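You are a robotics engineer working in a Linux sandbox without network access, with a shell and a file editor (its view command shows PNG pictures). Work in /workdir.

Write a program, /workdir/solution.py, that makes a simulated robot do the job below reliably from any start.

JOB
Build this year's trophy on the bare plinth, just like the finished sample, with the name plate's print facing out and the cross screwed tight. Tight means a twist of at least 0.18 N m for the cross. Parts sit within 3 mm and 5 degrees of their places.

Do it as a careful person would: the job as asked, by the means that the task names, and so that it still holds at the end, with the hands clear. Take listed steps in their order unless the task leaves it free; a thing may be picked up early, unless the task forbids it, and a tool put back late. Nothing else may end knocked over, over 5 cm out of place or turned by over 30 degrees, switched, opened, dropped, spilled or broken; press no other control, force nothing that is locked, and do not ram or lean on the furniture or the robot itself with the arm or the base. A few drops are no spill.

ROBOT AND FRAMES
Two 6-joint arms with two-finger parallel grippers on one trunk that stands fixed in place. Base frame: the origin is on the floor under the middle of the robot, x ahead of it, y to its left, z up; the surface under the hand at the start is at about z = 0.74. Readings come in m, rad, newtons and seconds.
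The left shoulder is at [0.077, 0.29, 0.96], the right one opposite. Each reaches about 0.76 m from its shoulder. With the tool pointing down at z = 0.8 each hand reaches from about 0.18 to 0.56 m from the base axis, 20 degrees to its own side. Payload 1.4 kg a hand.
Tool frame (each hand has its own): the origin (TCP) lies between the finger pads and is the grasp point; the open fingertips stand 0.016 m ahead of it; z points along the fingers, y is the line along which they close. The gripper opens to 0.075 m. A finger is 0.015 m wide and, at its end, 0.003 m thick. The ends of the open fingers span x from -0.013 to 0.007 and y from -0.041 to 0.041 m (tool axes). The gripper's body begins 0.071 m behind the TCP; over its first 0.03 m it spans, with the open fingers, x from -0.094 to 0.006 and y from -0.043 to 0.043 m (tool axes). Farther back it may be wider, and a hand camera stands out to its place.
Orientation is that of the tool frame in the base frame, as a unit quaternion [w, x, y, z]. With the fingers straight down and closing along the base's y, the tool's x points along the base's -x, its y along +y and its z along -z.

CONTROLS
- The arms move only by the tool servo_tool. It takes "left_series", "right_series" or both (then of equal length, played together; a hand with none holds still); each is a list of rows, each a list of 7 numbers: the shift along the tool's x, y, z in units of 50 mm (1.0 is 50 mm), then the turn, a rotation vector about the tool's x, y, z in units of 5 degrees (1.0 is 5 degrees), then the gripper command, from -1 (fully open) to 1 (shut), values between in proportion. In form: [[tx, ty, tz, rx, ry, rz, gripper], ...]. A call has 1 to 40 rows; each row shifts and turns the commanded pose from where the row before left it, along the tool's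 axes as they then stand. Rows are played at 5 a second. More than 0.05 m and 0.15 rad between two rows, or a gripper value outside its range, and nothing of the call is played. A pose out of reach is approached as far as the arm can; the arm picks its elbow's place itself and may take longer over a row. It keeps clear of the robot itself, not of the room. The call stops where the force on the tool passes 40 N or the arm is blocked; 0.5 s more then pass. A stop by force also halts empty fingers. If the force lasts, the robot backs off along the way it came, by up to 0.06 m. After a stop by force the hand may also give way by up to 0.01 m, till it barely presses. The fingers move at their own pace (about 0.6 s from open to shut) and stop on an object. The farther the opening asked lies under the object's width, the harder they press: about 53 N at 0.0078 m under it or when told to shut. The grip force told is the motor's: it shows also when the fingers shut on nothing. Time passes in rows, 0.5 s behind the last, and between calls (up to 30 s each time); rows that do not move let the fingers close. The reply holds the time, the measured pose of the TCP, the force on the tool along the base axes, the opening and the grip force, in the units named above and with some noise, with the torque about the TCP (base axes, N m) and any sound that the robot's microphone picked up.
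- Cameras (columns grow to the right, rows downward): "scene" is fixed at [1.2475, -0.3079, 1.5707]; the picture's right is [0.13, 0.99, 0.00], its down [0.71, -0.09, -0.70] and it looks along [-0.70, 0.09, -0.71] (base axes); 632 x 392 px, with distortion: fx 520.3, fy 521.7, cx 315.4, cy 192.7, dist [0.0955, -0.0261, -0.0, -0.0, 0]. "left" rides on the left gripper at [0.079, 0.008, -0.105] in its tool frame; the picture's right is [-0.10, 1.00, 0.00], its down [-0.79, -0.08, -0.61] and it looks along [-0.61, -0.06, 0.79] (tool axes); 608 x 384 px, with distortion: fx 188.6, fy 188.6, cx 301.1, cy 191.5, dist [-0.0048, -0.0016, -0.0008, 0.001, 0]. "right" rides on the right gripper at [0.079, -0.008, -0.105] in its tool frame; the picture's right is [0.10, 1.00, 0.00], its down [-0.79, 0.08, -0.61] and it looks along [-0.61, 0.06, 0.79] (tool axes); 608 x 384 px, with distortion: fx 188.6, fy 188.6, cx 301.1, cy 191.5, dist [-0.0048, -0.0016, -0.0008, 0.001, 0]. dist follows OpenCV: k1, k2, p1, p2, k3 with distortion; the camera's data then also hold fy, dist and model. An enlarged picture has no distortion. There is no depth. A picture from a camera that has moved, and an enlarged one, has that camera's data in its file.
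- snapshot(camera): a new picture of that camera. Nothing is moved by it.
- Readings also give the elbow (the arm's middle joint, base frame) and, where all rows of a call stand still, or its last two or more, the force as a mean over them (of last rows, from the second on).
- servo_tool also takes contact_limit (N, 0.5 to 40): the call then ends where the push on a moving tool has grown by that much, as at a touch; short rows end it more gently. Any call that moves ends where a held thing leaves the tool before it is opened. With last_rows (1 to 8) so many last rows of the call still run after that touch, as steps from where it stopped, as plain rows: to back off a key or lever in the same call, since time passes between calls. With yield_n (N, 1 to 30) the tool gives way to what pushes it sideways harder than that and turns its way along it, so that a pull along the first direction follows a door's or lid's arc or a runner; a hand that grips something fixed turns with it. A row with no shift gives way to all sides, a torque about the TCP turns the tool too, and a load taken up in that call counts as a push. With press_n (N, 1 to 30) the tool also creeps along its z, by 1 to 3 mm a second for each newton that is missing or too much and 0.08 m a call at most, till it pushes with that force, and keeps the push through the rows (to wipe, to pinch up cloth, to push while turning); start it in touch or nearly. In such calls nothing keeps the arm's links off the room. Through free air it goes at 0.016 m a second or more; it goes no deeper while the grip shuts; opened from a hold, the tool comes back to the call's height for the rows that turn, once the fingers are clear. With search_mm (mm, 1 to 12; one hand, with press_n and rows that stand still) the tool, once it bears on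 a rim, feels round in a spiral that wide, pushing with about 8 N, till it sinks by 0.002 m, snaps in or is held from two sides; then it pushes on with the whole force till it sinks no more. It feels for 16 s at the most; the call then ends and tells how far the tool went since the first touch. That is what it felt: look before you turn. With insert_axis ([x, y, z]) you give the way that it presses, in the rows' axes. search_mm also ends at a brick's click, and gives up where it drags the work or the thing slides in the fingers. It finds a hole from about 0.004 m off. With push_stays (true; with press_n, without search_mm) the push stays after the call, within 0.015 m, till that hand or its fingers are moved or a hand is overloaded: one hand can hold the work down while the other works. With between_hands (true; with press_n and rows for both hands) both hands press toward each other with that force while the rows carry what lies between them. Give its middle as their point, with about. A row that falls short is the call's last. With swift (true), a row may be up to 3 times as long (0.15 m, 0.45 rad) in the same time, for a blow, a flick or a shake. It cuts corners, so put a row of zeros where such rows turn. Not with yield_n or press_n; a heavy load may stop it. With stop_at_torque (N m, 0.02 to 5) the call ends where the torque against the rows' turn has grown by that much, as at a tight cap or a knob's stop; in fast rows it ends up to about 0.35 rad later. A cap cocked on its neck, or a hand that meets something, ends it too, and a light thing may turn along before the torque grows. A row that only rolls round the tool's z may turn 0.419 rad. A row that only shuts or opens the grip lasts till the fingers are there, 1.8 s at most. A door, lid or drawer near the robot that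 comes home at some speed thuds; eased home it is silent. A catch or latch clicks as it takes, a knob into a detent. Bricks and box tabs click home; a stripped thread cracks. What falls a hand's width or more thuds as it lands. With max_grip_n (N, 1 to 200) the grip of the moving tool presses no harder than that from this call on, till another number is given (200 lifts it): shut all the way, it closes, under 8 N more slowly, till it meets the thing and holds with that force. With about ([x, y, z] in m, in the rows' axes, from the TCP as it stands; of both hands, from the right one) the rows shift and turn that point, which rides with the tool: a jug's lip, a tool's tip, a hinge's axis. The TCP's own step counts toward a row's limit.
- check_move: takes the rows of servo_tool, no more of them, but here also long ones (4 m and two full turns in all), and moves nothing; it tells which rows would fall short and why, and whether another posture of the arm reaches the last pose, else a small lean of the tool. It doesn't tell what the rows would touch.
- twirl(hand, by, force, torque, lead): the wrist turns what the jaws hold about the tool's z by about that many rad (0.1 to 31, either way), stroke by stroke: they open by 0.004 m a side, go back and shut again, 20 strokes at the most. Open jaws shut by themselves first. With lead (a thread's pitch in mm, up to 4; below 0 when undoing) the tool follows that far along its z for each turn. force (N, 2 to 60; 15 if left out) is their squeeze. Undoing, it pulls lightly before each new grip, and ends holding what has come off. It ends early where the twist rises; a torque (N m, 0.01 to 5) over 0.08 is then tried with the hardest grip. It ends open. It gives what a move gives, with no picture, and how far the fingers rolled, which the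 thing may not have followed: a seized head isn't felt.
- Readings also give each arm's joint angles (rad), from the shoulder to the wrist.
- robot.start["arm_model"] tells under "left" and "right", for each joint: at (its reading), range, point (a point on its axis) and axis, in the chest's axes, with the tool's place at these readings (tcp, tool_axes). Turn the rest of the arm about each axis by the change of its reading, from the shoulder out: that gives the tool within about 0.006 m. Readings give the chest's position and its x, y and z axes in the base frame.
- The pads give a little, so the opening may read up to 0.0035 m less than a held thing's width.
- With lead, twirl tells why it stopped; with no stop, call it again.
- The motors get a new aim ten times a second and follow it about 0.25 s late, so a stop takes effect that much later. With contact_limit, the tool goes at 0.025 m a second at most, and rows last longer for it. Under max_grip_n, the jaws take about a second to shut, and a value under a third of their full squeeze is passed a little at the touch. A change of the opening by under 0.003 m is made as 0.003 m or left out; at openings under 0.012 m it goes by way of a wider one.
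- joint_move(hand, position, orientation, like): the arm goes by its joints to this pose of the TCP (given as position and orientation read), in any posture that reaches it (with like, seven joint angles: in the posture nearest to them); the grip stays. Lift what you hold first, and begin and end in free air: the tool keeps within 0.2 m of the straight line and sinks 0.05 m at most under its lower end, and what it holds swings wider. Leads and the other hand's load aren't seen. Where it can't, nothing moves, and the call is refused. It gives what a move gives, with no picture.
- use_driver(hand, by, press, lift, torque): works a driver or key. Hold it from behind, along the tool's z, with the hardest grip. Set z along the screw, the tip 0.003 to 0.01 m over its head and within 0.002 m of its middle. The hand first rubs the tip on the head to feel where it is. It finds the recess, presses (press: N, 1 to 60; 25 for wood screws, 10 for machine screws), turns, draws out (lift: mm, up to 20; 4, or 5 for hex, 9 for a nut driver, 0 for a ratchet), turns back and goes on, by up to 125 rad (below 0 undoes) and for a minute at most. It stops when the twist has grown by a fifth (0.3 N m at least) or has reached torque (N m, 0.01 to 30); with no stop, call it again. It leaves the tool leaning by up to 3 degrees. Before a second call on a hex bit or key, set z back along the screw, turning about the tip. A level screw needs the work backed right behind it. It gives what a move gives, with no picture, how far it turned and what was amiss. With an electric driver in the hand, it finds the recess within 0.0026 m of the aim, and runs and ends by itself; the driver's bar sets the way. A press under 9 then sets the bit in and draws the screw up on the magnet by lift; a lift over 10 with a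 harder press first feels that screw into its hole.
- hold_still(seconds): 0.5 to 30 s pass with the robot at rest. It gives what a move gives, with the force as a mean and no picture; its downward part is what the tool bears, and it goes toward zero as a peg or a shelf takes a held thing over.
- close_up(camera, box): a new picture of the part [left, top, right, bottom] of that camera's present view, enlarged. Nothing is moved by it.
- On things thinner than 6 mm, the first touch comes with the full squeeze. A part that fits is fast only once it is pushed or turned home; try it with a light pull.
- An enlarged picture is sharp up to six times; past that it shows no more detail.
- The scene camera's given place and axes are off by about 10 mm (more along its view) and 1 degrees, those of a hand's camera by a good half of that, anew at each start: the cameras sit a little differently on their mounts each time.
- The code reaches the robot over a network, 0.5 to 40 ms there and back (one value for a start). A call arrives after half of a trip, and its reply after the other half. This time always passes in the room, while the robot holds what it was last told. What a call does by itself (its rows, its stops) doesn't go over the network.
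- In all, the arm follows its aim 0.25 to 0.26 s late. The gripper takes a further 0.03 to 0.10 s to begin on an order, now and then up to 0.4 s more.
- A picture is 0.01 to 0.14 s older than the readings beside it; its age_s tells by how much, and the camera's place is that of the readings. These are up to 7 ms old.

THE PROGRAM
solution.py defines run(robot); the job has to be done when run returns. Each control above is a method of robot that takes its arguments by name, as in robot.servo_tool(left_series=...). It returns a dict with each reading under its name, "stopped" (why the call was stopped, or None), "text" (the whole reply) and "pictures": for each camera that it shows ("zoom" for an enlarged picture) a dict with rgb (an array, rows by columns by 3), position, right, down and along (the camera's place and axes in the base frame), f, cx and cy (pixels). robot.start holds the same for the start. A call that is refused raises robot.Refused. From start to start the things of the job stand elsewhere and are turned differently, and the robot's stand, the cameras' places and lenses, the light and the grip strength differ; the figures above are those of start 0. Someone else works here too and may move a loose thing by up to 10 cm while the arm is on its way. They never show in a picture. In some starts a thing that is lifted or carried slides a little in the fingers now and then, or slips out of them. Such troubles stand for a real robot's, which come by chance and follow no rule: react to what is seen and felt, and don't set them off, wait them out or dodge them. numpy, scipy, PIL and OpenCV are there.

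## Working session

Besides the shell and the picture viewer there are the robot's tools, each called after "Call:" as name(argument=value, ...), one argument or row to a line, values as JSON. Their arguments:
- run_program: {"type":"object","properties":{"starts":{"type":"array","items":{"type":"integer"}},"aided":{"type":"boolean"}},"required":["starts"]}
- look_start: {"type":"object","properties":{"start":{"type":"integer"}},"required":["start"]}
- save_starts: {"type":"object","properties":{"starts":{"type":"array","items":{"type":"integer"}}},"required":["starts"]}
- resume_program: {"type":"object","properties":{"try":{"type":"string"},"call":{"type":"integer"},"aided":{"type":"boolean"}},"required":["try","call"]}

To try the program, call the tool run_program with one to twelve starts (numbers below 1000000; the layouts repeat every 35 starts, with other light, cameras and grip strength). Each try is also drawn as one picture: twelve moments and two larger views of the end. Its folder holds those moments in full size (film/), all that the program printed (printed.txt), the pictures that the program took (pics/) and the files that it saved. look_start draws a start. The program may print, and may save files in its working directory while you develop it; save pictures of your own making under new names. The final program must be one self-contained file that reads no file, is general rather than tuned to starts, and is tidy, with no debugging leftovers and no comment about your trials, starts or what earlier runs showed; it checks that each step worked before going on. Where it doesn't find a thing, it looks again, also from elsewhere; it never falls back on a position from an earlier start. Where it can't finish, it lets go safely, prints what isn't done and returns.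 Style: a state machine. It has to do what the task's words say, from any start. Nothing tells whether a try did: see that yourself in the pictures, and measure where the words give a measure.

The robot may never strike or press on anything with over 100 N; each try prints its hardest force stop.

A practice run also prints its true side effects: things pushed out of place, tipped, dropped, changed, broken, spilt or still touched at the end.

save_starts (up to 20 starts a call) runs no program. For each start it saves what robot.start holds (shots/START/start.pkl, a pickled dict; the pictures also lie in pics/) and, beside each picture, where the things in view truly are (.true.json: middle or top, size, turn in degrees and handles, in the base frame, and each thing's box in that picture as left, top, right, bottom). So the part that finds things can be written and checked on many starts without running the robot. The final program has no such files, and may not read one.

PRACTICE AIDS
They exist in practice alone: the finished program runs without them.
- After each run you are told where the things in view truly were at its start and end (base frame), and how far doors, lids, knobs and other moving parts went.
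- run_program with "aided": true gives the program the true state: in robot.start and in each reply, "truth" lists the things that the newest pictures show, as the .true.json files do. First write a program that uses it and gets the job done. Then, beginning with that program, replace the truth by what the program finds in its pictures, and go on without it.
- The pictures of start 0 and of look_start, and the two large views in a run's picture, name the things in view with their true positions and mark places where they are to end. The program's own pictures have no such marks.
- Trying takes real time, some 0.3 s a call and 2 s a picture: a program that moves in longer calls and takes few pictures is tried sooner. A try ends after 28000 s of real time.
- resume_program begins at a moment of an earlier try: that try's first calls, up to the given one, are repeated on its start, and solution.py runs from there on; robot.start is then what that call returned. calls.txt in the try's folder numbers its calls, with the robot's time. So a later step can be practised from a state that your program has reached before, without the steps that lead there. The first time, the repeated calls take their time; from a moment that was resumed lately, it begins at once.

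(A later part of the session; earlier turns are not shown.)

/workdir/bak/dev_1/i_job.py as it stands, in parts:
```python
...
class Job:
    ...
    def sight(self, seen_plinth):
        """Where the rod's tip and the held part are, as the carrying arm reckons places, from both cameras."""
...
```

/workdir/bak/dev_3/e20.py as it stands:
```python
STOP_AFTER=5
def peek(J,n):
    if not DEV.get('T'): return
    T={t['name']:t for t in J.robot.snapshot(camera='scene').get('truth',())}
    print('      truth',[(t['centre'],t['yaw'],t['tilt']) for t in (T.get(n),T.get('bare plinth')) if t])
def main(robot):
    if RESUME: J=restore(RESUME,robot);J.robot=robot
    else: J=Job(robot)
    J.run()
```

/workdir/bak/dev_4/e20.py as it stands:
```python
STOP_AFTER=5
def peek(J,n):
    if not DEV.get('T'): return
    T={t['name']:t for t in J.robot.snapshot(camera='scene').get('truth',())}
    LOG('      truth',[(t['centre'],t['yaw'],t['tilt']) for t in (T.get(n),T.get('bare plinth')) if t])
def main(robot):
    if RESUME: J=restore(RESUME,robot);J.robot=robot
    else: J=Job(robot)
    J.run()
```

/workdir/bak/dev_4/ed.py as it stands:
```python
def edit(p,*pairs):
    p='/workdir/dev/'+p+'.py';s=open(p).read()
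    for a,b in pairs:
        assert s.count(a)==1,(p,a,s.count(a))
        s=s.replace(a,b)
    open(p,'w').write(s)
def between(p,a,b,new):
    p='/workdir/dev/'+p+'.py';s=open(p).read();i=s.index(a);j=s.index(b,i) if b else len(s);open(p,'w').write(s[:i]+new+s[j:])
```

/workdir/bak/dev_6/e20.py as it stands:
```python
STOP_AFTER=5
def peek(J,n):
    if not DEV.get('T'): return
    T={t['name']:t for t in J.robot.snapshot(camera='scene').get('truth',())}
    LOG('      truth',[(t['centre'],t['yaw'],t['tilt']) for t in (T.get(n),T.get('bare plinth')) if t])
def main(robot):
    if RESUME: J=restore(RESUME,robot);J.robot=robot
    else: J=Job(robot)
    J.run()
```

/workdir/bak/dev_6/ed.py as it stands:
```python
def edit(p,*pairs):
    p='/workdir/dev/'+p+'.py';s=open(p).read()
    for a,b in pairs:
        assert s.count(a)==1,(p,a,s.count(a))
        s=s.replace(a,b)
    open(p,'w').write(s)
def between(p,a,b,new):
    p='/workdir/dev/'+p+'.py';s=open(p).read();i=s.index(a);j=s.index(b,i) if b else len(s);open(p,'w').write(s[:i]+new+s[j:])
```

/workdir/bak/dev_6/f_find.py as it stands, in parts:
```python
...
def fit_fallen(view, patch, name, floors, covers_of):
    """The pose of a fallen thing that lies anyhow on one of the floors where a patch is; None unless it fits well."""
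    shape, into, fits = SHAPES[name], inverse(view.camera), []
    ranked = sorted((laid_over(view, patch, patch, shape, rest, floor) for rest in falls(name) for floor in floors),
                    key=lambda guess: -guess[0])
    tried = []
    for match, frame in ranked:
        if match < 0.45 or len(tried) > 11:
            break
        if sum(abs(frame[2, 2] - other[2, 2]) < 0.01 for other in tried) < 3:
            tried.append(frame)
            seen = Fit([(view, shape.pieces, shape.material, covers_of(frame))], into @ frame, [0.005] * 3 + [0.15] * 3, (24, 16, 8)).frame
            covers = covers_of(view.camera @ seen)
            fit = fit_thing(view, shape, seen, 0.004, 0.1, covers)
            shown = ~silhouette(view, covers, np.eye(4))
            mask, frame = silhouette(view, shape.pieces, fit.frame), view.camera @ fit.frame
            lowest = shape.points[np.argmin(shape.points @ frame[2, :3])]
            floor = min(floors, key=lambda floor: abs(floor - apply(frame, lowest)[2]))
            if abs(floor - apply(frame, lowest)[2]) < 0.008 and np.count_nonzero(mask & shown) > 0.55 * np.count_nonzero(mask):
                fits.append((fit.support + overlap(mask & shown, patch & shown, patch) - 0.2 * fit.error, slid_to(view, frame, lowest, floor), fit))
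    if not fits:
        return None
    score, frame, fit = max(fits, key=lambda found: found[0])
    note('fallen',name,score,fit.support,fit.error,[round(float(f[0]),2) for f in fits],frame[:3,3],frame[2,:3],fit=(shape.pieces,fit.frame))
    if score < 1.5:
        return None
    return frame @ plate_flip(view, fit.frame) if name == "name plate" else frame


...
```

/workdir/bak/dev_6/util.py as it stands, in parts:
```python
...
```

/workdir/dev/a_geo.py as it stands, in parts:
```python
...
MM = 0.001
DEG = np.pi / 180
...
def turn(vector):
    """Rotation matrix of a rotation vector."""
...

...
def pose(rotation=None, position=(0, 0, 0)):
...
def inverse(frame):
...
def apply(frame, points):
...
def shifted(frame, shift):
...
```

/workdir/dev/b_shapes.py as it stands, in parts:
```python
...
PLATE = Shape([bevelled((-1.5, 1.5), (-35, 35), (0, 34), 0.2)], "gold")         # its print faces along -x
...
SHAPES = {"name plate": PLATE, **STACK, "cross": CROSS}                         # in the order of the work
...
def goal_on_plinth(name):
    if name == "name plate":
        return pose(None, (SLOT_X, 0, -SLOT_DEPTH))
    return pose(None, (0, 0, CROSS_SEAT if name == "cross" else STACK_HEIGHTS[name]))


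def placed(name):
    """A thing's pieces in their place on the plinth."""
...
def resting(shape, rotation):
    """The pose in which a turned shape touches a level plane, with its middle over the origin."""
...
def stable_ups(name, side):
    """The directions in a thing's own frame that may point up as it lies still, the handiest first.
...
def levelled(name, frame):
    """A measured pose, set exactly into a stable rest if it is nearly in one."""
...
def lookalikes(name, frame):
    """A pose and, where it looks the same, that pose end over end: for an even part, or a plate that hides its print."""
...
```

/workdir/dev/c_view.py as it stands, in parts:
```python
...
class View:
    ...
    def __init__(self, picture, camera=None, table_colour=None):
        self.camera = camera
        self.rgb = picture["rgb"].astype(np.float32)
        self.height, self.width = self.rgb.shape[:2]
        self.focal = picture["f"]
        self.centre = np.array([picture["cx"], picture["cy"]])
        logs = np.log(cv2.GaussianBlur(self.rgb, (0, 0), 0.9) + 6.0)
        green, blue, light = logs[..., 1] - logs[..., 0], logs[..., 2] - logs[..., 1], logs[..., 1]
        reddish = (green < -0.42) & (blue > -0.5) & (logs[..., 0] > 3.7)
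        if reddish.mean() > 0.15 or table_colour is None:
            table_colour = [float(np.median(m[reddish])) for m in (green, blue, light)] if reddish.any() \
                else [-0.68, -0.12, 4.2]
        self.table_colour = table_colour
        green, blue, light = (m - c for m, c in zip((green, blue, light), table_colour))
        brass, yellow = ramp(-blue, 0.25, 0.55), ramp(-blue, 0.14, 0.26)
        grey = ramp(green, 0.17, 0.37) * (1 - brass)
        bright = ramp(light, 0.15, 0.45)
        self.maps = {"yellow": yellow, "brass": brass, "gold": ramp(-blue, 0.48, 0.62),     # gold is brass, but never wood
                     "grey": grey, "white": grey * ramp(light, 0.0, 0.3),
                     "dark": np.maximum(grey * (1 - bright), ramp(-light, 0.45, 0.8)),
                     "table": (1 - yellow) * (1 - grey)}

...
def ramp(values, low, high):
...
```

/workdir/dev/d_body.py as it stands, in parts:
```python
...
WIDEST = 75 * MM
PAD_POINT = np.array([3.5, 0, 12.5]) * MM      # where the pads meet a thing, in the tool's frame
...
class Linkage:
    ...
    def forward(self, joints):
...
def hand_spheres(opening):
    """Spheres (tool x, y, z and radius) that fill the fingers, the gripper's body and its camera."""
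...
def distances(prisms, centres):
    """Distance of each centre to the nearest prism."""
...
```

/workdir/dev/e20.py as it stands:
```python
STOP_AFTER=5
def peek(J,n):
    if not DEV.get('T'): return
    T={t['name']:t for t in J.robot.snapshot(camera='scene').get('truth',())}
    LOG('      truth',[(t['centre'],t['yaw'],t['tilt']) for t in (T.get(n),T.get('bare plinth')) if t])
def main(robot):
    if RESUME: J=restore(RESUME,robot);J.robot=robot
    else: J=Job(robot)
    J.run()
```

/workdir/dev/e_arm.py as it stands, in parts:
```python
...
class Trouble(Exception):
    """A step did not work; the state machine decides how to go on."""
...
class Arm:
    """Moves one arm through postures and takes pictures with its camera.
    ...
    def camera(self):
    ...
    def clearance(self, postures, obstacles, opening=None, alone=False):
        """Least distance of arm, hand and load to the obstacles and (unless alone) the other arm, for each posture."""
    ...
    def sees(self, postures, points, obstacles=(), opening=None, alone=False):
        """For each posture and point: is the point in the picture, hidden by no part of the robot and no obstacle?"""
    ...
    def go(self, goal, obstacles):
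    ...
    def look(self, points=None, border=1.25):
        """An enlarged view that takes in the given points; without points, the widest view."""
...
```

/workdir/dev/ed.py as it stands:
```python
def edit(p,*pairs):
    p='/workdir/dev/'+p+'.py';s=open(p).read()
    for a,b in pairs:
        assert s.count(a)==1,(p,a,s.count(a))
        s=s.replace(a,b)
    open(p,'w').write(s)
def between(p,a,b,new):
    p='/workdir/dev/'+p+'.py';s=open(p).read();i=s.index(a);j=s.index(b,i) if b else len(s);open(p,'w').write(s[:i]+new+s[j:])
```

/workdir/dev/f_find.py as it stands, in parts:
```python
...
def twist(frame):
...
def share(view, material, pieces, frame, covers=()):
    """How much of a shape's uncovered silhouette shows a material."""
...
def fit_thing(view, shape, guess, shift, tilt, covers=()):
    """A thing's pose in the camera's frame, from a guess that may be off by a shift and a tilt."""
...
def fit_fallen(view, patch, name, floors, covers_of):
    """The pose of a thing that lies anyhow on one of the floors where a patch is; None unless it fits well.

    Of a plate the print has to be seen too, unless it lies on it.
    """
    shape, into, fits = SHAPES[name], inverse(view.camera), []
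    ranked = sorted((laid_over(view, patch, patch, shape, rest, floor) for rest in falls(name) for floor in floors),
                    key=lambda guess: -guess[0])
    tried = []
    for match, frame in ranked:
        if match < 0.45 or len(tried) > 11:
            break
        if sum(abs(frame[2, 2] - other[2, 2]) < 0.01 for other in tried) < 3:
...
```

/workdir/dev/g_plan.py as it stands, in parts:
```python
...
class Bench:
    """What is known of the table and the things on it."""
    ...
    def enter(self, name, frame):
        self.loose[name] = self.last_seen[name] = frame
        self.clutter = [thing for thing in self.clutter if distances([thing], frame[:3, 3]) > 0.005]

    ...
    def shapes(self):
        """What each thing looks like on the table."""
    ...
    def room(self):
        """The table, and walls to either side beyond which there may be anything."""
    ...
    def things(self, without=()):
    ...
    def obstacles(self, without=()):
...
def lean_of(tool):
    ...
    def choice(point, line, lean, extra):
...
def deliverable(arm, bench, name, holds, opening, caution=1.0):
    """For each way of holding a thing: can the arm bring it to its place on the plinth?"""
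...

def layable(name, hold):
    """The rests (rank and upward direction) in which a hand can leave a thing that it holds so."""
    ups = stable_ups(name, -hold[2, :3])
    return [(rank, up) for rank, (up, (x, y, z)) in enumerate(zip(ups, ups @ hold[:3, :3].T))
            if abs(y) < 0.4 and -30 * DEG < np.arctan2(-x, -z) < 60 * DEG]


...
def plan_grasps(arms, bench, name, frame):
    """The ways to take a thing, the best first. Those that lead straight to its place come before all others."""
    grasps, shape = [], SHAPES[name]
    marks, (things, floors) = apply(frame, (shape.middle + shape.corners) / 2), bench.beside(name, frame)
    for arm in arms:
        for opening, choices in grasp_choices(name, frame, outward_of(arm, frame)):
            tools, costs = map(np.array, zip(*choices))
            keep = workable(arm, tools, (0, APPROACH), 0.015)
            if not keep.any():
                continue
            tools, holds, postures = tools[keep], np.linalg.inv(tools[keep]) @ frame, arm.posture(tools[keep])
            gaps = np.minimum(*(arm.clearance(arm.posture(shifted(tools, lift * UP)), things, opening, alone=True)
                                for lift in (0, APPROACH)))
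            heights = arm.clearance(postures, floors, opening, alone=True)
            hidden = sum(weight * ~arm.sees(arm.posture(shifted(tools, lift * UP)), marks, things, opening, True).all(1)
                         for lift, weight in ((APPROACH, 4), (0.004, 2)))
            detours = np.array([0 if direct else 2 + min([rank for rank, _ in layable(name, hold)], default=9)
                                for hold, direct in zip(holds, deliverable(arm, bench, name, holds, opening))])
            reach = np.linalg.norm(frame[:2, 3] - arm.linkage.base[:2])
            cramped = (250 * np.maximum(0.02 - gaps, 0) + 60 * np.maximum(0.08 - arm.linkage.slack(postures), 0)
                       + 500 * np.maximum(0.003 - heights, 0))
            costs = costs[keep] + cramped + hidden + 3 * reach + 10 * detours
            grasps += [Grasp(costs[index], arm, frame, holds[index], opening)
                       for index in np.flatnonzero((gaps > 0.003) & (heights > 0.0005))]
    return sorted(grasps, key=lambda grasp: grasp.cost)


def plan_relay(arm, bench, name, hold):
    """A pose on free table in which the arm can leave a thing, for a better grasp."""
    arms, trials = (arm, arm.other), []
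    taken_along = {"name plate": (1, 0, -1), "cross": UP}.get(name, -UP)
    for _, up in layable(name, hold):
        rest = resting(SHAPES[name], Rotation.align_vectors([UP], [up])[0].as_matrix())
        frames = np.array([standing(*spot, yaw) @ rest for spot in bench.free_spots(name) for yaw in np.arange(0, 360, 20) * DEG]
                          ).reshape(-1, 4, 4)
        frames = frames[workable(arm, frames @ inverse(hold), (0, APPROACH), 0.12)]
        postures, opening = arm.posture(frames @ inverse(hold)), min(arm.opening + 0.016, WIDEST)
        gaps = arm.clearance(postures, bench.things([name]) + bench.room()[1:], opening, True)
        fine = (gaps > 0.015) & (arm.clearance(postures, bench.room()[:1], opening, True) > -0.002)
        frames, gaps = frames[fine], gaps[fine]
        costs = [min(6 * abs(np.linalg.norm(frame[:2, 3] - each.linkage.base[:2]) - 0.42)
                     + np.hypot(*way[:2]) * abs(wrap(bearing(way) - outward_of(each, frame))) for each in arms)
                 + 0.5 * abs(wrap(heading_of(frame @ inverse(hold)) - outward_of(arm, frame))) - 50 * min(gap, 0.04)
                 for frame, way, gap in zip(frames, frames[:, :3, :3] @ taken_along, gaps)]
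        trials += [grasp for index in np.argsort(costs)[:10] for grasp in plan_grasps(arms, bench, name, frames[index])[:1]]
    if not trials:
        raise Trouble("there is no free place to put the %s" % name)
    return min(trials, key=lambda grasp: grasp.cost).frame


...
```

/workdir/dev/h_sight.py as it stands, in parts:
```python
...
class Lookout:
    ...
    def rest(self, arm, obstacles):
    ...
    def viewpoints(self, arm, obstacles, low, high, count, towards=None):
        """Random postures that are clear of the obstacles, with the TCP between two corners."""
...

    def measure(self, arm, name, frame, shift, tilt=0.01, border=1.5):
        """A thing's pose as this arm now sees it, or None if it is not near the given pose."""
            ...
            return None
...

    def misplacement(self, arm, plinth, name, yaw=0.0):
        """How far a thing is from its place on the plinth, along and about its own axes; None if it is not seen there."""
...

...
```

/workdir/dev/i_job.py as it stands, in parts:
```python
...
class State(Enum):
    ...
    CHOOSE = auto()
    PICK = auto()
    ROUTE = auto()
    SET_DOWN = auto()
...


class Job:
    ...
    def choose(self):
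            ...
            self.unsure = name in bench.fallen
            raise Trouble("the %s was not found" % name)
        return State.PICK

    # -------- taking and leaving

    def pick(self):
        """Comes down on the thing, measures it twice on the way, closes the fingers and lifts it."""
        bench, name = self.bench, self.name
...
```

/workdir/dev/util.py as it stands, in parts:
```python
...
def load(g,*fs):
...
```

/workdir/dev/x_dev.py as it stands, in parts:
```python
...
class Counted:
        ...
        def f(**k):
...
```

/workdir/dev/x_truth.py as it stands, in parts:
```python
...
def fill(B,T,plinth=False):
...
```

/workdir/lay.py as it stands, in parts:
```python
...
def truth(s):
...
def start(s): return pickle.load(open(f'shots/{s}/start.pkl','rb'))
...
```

View /workdir/v/a.png

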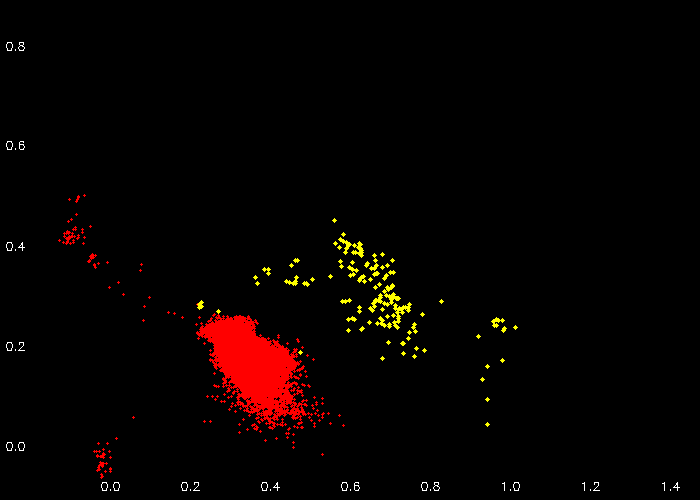

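```bash
cd /workdir && cat > /tmp/e.py <<'E'
import sys;sys.path.insert(0,'/workdir/dev')
from ed import *
edit('c_view',('''"gold": ramp(-blue, 0.48, 0.62),     # gold is brass, but never wood
''','''"gold": gold,
'''),('''        bright = ramp(light, 0.15, 0.45)
''','''        gold = yellow * ramp(1.5 * green - blue, 0.7, 0.86)         # brass in any light, but never wood
        bright = ramp(light, 0.15, 0.45)
'''))
edit('f_find',('''    if name == "name plate":
        face, flip = read_plate(view, fit.frame)
        frame = frame @ flip
        if face != "printed" and not (face == "blank" and frame[2, 0] > 0.3):
            return None
''',''),('''None unless it fits well.

    Of a plate the print has to be seen too, unless it lies on it.
    """''','''None unless it fits well."""'''))
edit('g_plan',('''        self.clutter = [thing for thing in self.clutter if distances([thing], frame[:3, 3]) > 0.005]''',
'''        place = np.r_[apply(frame, self.shapes[name].middle)[:2], self.table]
        self.clutter = [thing for thing in self.clutter if distances([thing], place) > 0.005]'''))
between('g_plan','def layable(','Grasp = ','''def layable(name, hold, opening):
    """The rests (rank and upward direction) in which a hand can leave a thing that it holds so."""
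    spheres, ups = hand_spheres(opening), stable_ups(name, -hold[2, :3])
    lowest = np.min(apply(inverse(hold), spheres[:, :3]) @ ups.T - spheres[:, 3:], 0) - np.min(SHAPES[name].points @ ups.T, 0)
    return [(rank, up) for rank, up in enumerate(ups) if lowest[rank] > -0.002 and hold[2, :3] @ up < -0.3]


''')
edit('g_plan',('layable(name, hold)], default=9)','layable(name, hold, opening)], default=9)'),
('''    arms, trials = (arm, arm.other), []
''','''    arms, opening, trials = (arm, arm.other), min(arm.opening + 0.016, WIDEST), []
'''),
('in layable(name, hold):','in layable(name, hold, opening):'),
('''        postures, opening = arm.posture(frames @ inverse(hold)), min(arm.opening + 0.016, WIDEST)
        gaps = arm.clearance(postures, bench.things([name]) + bench.room()[1:], opening, True)
        fine = (gaps > 0.015) & (arm.clearance(postures, bench.room()[:1], opening, True) > -0.002)
''','''        postures = arm.posture(frames @ inverse(hold))
        gaps = arm.clearance(postures, bench.things([name]) + bench.room()[1:], opening, True)
        fine = (gaps > 0.015) & (arm.clearance(postures, bench.room()[:1], opening, True) > -0.003)
'''))
between('h_sight','    def measure(self, arm','    def misplacement(','''    def sight(self, arm, name, frame, shift, tilt=0.01, border=1.5):
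        """A thing's pose as this arm now sees it, or None if it is not near the given pose; for the plate also its face."""
        shape = (self.bench.shapes if name in self.bench.loose else SHAPES)[name]
        view = arm.look(apply(frame, shape.corners + np.sign(shape.corners - shape.middle) * shift), border)
        covers = self.covers(arm, name, frame)
        fit = fit_thing(view, shape, inverse(arm.camera) @ frame, shift, tilt, covers)
        note('measure',name,fit.support,share(view,shape.material,shape.pieces,fit.frame,covers),(twist(inverse(frame)@arm.camera@fit.frame)/MM).round(1),fit=(shape.pieces,fit.frame))
        if fit.support < (0.55 if share(view, shape.material, shape.pieces, fit.frame, covers) > 0.5 else 0.9):
            return None, None
        face, flip = read_plate(view, fit.frame) if shape is PLATE else (None, np.eye(4))
        return arm.camera @ fit.frame @ flip, face

    def measure(self, *arguments):
        return self.sight(*arguments)[0]

    def read_print(self, name):
        """Looks at the faces of a fallen plate from close by, until it is clear where its print is."""
        bench, choices, faces = self.bench, [], []
        frame = bench.loose[name]
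        middle, marks = apply(frame, PLATE.middle), apply(frame, (PLATE.middle + PLATE.corners) / 2)
        for arm in self.arms:
            self.rest(arm, bench.obstacles())
        for arm in self.arms:
            postures = self.viewpoints(arm, bench.obstacles(), middle + [-0.2, -0.2, 0.06], middle + [0.1, 0.2, 0.2], 3000, middle)
            postures = postures[arm.sees(postures, marks, bench.things([name, "holder"])).all(1)]
            sights = (arm.linkage.forward(postures) @ arm.mount)[:, :3, 3] - middle
            choices += [(sight @ frame[:3, 0] / np.linalg.norm(sight) ** 1.5, arm, posture) for sight, posture in zip(sights, postures)]
        choices.sort(key=lambda choice: choice[0])
        for squareness, arm, posture in sorted(choices[:1] + choices[-1:], key=lambda choice: -abs(choice[0])):
            if "printed" not in faces and squareness * frame[2, 0] > -0.6 * abs(squareness):
                self.rest(arm.other, bench.obstacles())
                arm.go(posture, bench.obstacles())
                seen, face = self.sight(arm, name, bench.loose[name], 0.01, 0.1)
                faces.append(face)
                if seen is not None:
                    bench.enter(name, levelled(name, seen))
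        if not any(faces):
            del bench.loose[name]
            raise Trouble("the print of the name plate could not be read")

''')
edit('i_job',('''    PICK = auto()
''','''    READ_PLATE = auto()
    PICK = auto()
'''),('''            raise Trouble("the %s was not found" % name)
        return State.PICK
''','''            raise Trouble("the %s was not found" % name)
        return State.READ_PLATE if name == "name plate" and name in bench.fallen else State.PICK

    def read_plate(self):
        self.lookout.read_print(self.name)
        return State.PICK
'''))
E
python3 /tmp/e.py; cat > dev/t65.py <<'E'
from util import *
import lay
def note(*a,**k): pass
load(globals(),'a_geo','b_shapes','c_view','d_body','e_arm','f_find','g_plan','x_truth')
class R: pass
for s in map(int,sys.argv[1:]):
    T=lay.truth(s)
    if 'bare plinth' not in T: continue
    r=R();r.start=lay.start(s);arms=[Arm(r,x) for x in('left','right')];arms[0].other,arms[1].other=arms[::-1];B=Bench();fill(B,T,True)
    n='name plate';H=B.loose['holder']=B.loose[n];B.fallen.add(n)
    def lie(pitch,x,z=None):
        F=pose(H[:3,:3],np.r_[H[:2,3],B.table])@shifted(resting(PLATE,turn([0,pitch*DEG,0])),(x,0,z or 0));return F
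    for label,F in (('up',lie(90,.037)),('down',lie(-90,-.038)),('leanup',lie(112,.031)),('leandown',lie(-112,-.031)),('lean14',lie(-104,-.035)),('onholder',lie(90,.008,.012)),('standon',lie(0,.006,.012))):
        out=[];t0=time.time()
        for k in range(5):
            B.loose[n]=F;g=sorted([g for f in lookalikes(n,F) for g in plan_grasps(arms,B,n,f)],key=lambda g:g.cost)
            if not g: out.append('NONE');break
            g=g[0];F=g.frame;t=F@inverse(g.hold);h=g.hold
            kind='xyz'[np.argmax(np.abs(h[1,:3]))]
            if abs(F[2,0])>.99 and kind=='y':
                p=apply(inverse(h),PAD_POINT);sg=np.sign(F[2,0])*np.sign(p[2]-.017)*.19;h=h@pose(turn([0,-sg,0]),p)@pose(None,-p)
                if (t@h@np.r_[PLATE.middle,1])[2]>(F@np.r_[PLATE.middle,1])[2]: h=g.hold@pose(turn([0,sg,0]),p)@pose(None,-p)
            direct=deliverable(g.arm,B,n,h[None],g.opening,.4)[0];out.append('%s%s%s%.0f(%.0f)'%('' if direct else '*',g.arm.side[0],kind,lean_of(t)/DEG,g.cost))
            if direct: break
            g.arm.opening=g.opening-.006;del B.loose[n]
            try: F=plan_relay(g.arm,B,n,h);out.append('->%s%.0f'%('S' if F[2,2]>.9 else 'F',lean_of(F@inverse(h))/DEG))
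            except Trouble as e: out.append('NOPLACE');break
        print(s,label,' '.join(out),'%.0fs'%(time.time()-t0))
E
(OMP_NUM_THREADS=1 python3 dev/t65.py 0 1 3 4 > /tmp/a.txt 2>&1 & OMP_NUM_THREADS=1 python3 dev/t65.py 14 29 30 33 > /tmp/b.txt 2>&1; wait); cat /tmp/a.txt /tmp/b.txt
```

```text
0 up *ry18(35) ->F7 *ly48(22) ->S-31 ry39(1) 7s
0 down *ry48(22) ->S-31 ly39(2) 2s
0 leanup *ry18(36) ->F40 *ly45(22) ->S-34 ry39(1) 7s
0 leandown *ry51(44) ->F29 *ry48(21) ->S-31 ly39(2) 6s
0 lean14 *ry54(23) ->S-50 ly39(2) 5s
0 onholder *ry12(34) ->F1 *ly48(22) ->S-31 ry39(1) 7s
0 standon ry39(2) 0s
1 up *ry12(34) ->F1 *ry48(23) ->S-31 rx15(3) 6s
1 down *ry42(23) ->S-37 rx15(3) 4s
1 leanup *ry9(36) ->F31 *ry45(23) ->S-34 rx15(3) 7s
1 leandown *ry42(44) ->F20 *ry48(22) ->S-31 rx15(3) 5s
1 lean14 *ry42(43) ->F28 *ry48(22) ->S-31 rx15(3) 5s
1 onholder *ry3(34) ->F-8 *ly48(22) ->S-31 lx18(3) 6s
1 standon rx15(4) 0s
3 up *ry6(34) ->F-5 ly48(22) 5s
3 down *ry48(31) ->S-31 ry39(1) 2s
3 leanup *ry3(36) ->F25 ly48(22) 5s
3 leandown *ry-15(35) ->S53 ly39(2) 2s
3 lean14 *ry54(33) ->S-50 ly39(2) 5s
3 onholder *ry-3(34) ->F-14 ly48(22) 4s
3 standon ry39(2) 0s
4 up *ry12(34) ->F1 *ly48(22) ->S-31 ry39(1) 8s
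4 down *ry48(22) ->S-31 ry30(3) 2s
4 leanup *ry12(36) ->F34 *ly48(22) ->S-31 ry39(1) 8s
4 leandown *ry51(44) ->F29 *ry48(22) ->S-31 ry30(3) 5s
4 lean14 *ry54(23) ->S-50 ry39(2) 5s
4 onholder *ry6(34) ->F-5 *ly48(22) ->S-31 ry39(1) 8s
4 standon ry39(2) 0s
14 up *ry-21(33) ->S58 rx15(4) 5s
14 down *ry15(45) ->F26 *ry48(22) ->S-31 rx9(3) 5s
14 leanup *ry-21(35) ->F1 *ry48(23) ->S-31 rx15(3) 6s
14 leandown *ry-18(29) ->S50 rx9(3) 3s
14 lean14 *ry12(46) ->F-2 *ry48(22) ->S-31 rx9(3) 5s
14 onholder *ry-24(32) ->S55 rx15(4) 5s
14 standon rx15(3) 0s
29 up *ry54(46) ->F43 *ly48(22) ->S-31 ry39(1) 7s
29 down *ry48(23) ->S-31 ry39(2) 2s
29 leanup *ry51(123) NOPLACE 0s
29 leandown *ry51(45) ->F29 *ry48(22) ->S-31 ry39(2) 5s
29 lean14 *ry54(24) ->S-50 ry39(2) 5s
29 onholder *ry45(36) ->F34 *ly48(22) ->S-31 ry39(1) 7s
29 standon ry45(3) 0s
30 up *ry27(38) ->F16 *ry48(23) ->S-31 ry39(2) 6s
30 down *ry48(22) ->S-31 ry30(3) 2s
30 leanup *ry27(37) ->F49 *ly51(23) ->S-28 ry39(2) 7s
30 leandown *ry51(44) ->F29 *ry48(22) ->S-31 ry30(3) 5s
30 lean14 *ry54(25) ->S-50 ry39(2) 5s
30 onholder *ry21(35) ->F10 *ly48(23) ->S-31 ly39(2) 6s
30 standon ry39(2) 0s
33 up *ry12(34) ->F1 *ly48(22) ->S-31 ry39(2) 7s
33 down *ry42(23) ->S-37 ly39(2) 5s
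33 leanup *ry12(36) ->F34 *ly48(22) ->S-31 ry39(2) 7s
33 leandown *ry48(44) ->F26 *ry48(22) ->S-31 ry30(3) 5s
33 lean14 *ry54(25) ->S-50 ry39(2) 5s
33 onholder *ry6(34) ->F-5 *ly48(22) ->S-31 ry39(2) 7s
33 standon ry39(2) 0s
```

```bash
cd /workdir && ls && wc -l dev/[a-i]_*.py dev/x_*.py dev/e28.py dev/e20.py && cat mk.sh
```

```text
bak
dev
grid.py
l.sh
lay.py
mk.sh
mont.py
p.sh
pics
runs
sh.py
shots
solution.py
start0
tab.py
v
    92 dev/a_geo.py
   158 dev/b_shapes.py
   227 dev/c_view.py
   136 dev/d_body.py
   353 dev/e_arm.py
   321 dev/f_find.py
   321 dev/g_plan.py
   342 dev/h_sight.py
   523 dev/i_job.py
    16 dev/x_common.py
    64 dev/x_dev.py
    22 dev/x_truth.py
    17 dev/e28.py
     9 dev/e20.py
  2601 total
#!/bin/bash
# usage: [R=checkpoint] mk.sh file...   (dev files after the library)
cd /workdir/dev && cat a_geo.py b_shapes.py c_view.py d_body.py e_arm.py f_find.py g_plan.py h_sight.py i_job.py $(for f in "$@"; do echo $f.py; done) > ../solution.py && echo "RESUME='$R'" >> ../solution.py && python3 -m py_compile ../solution.py && rm -rf ../__pycache__
```

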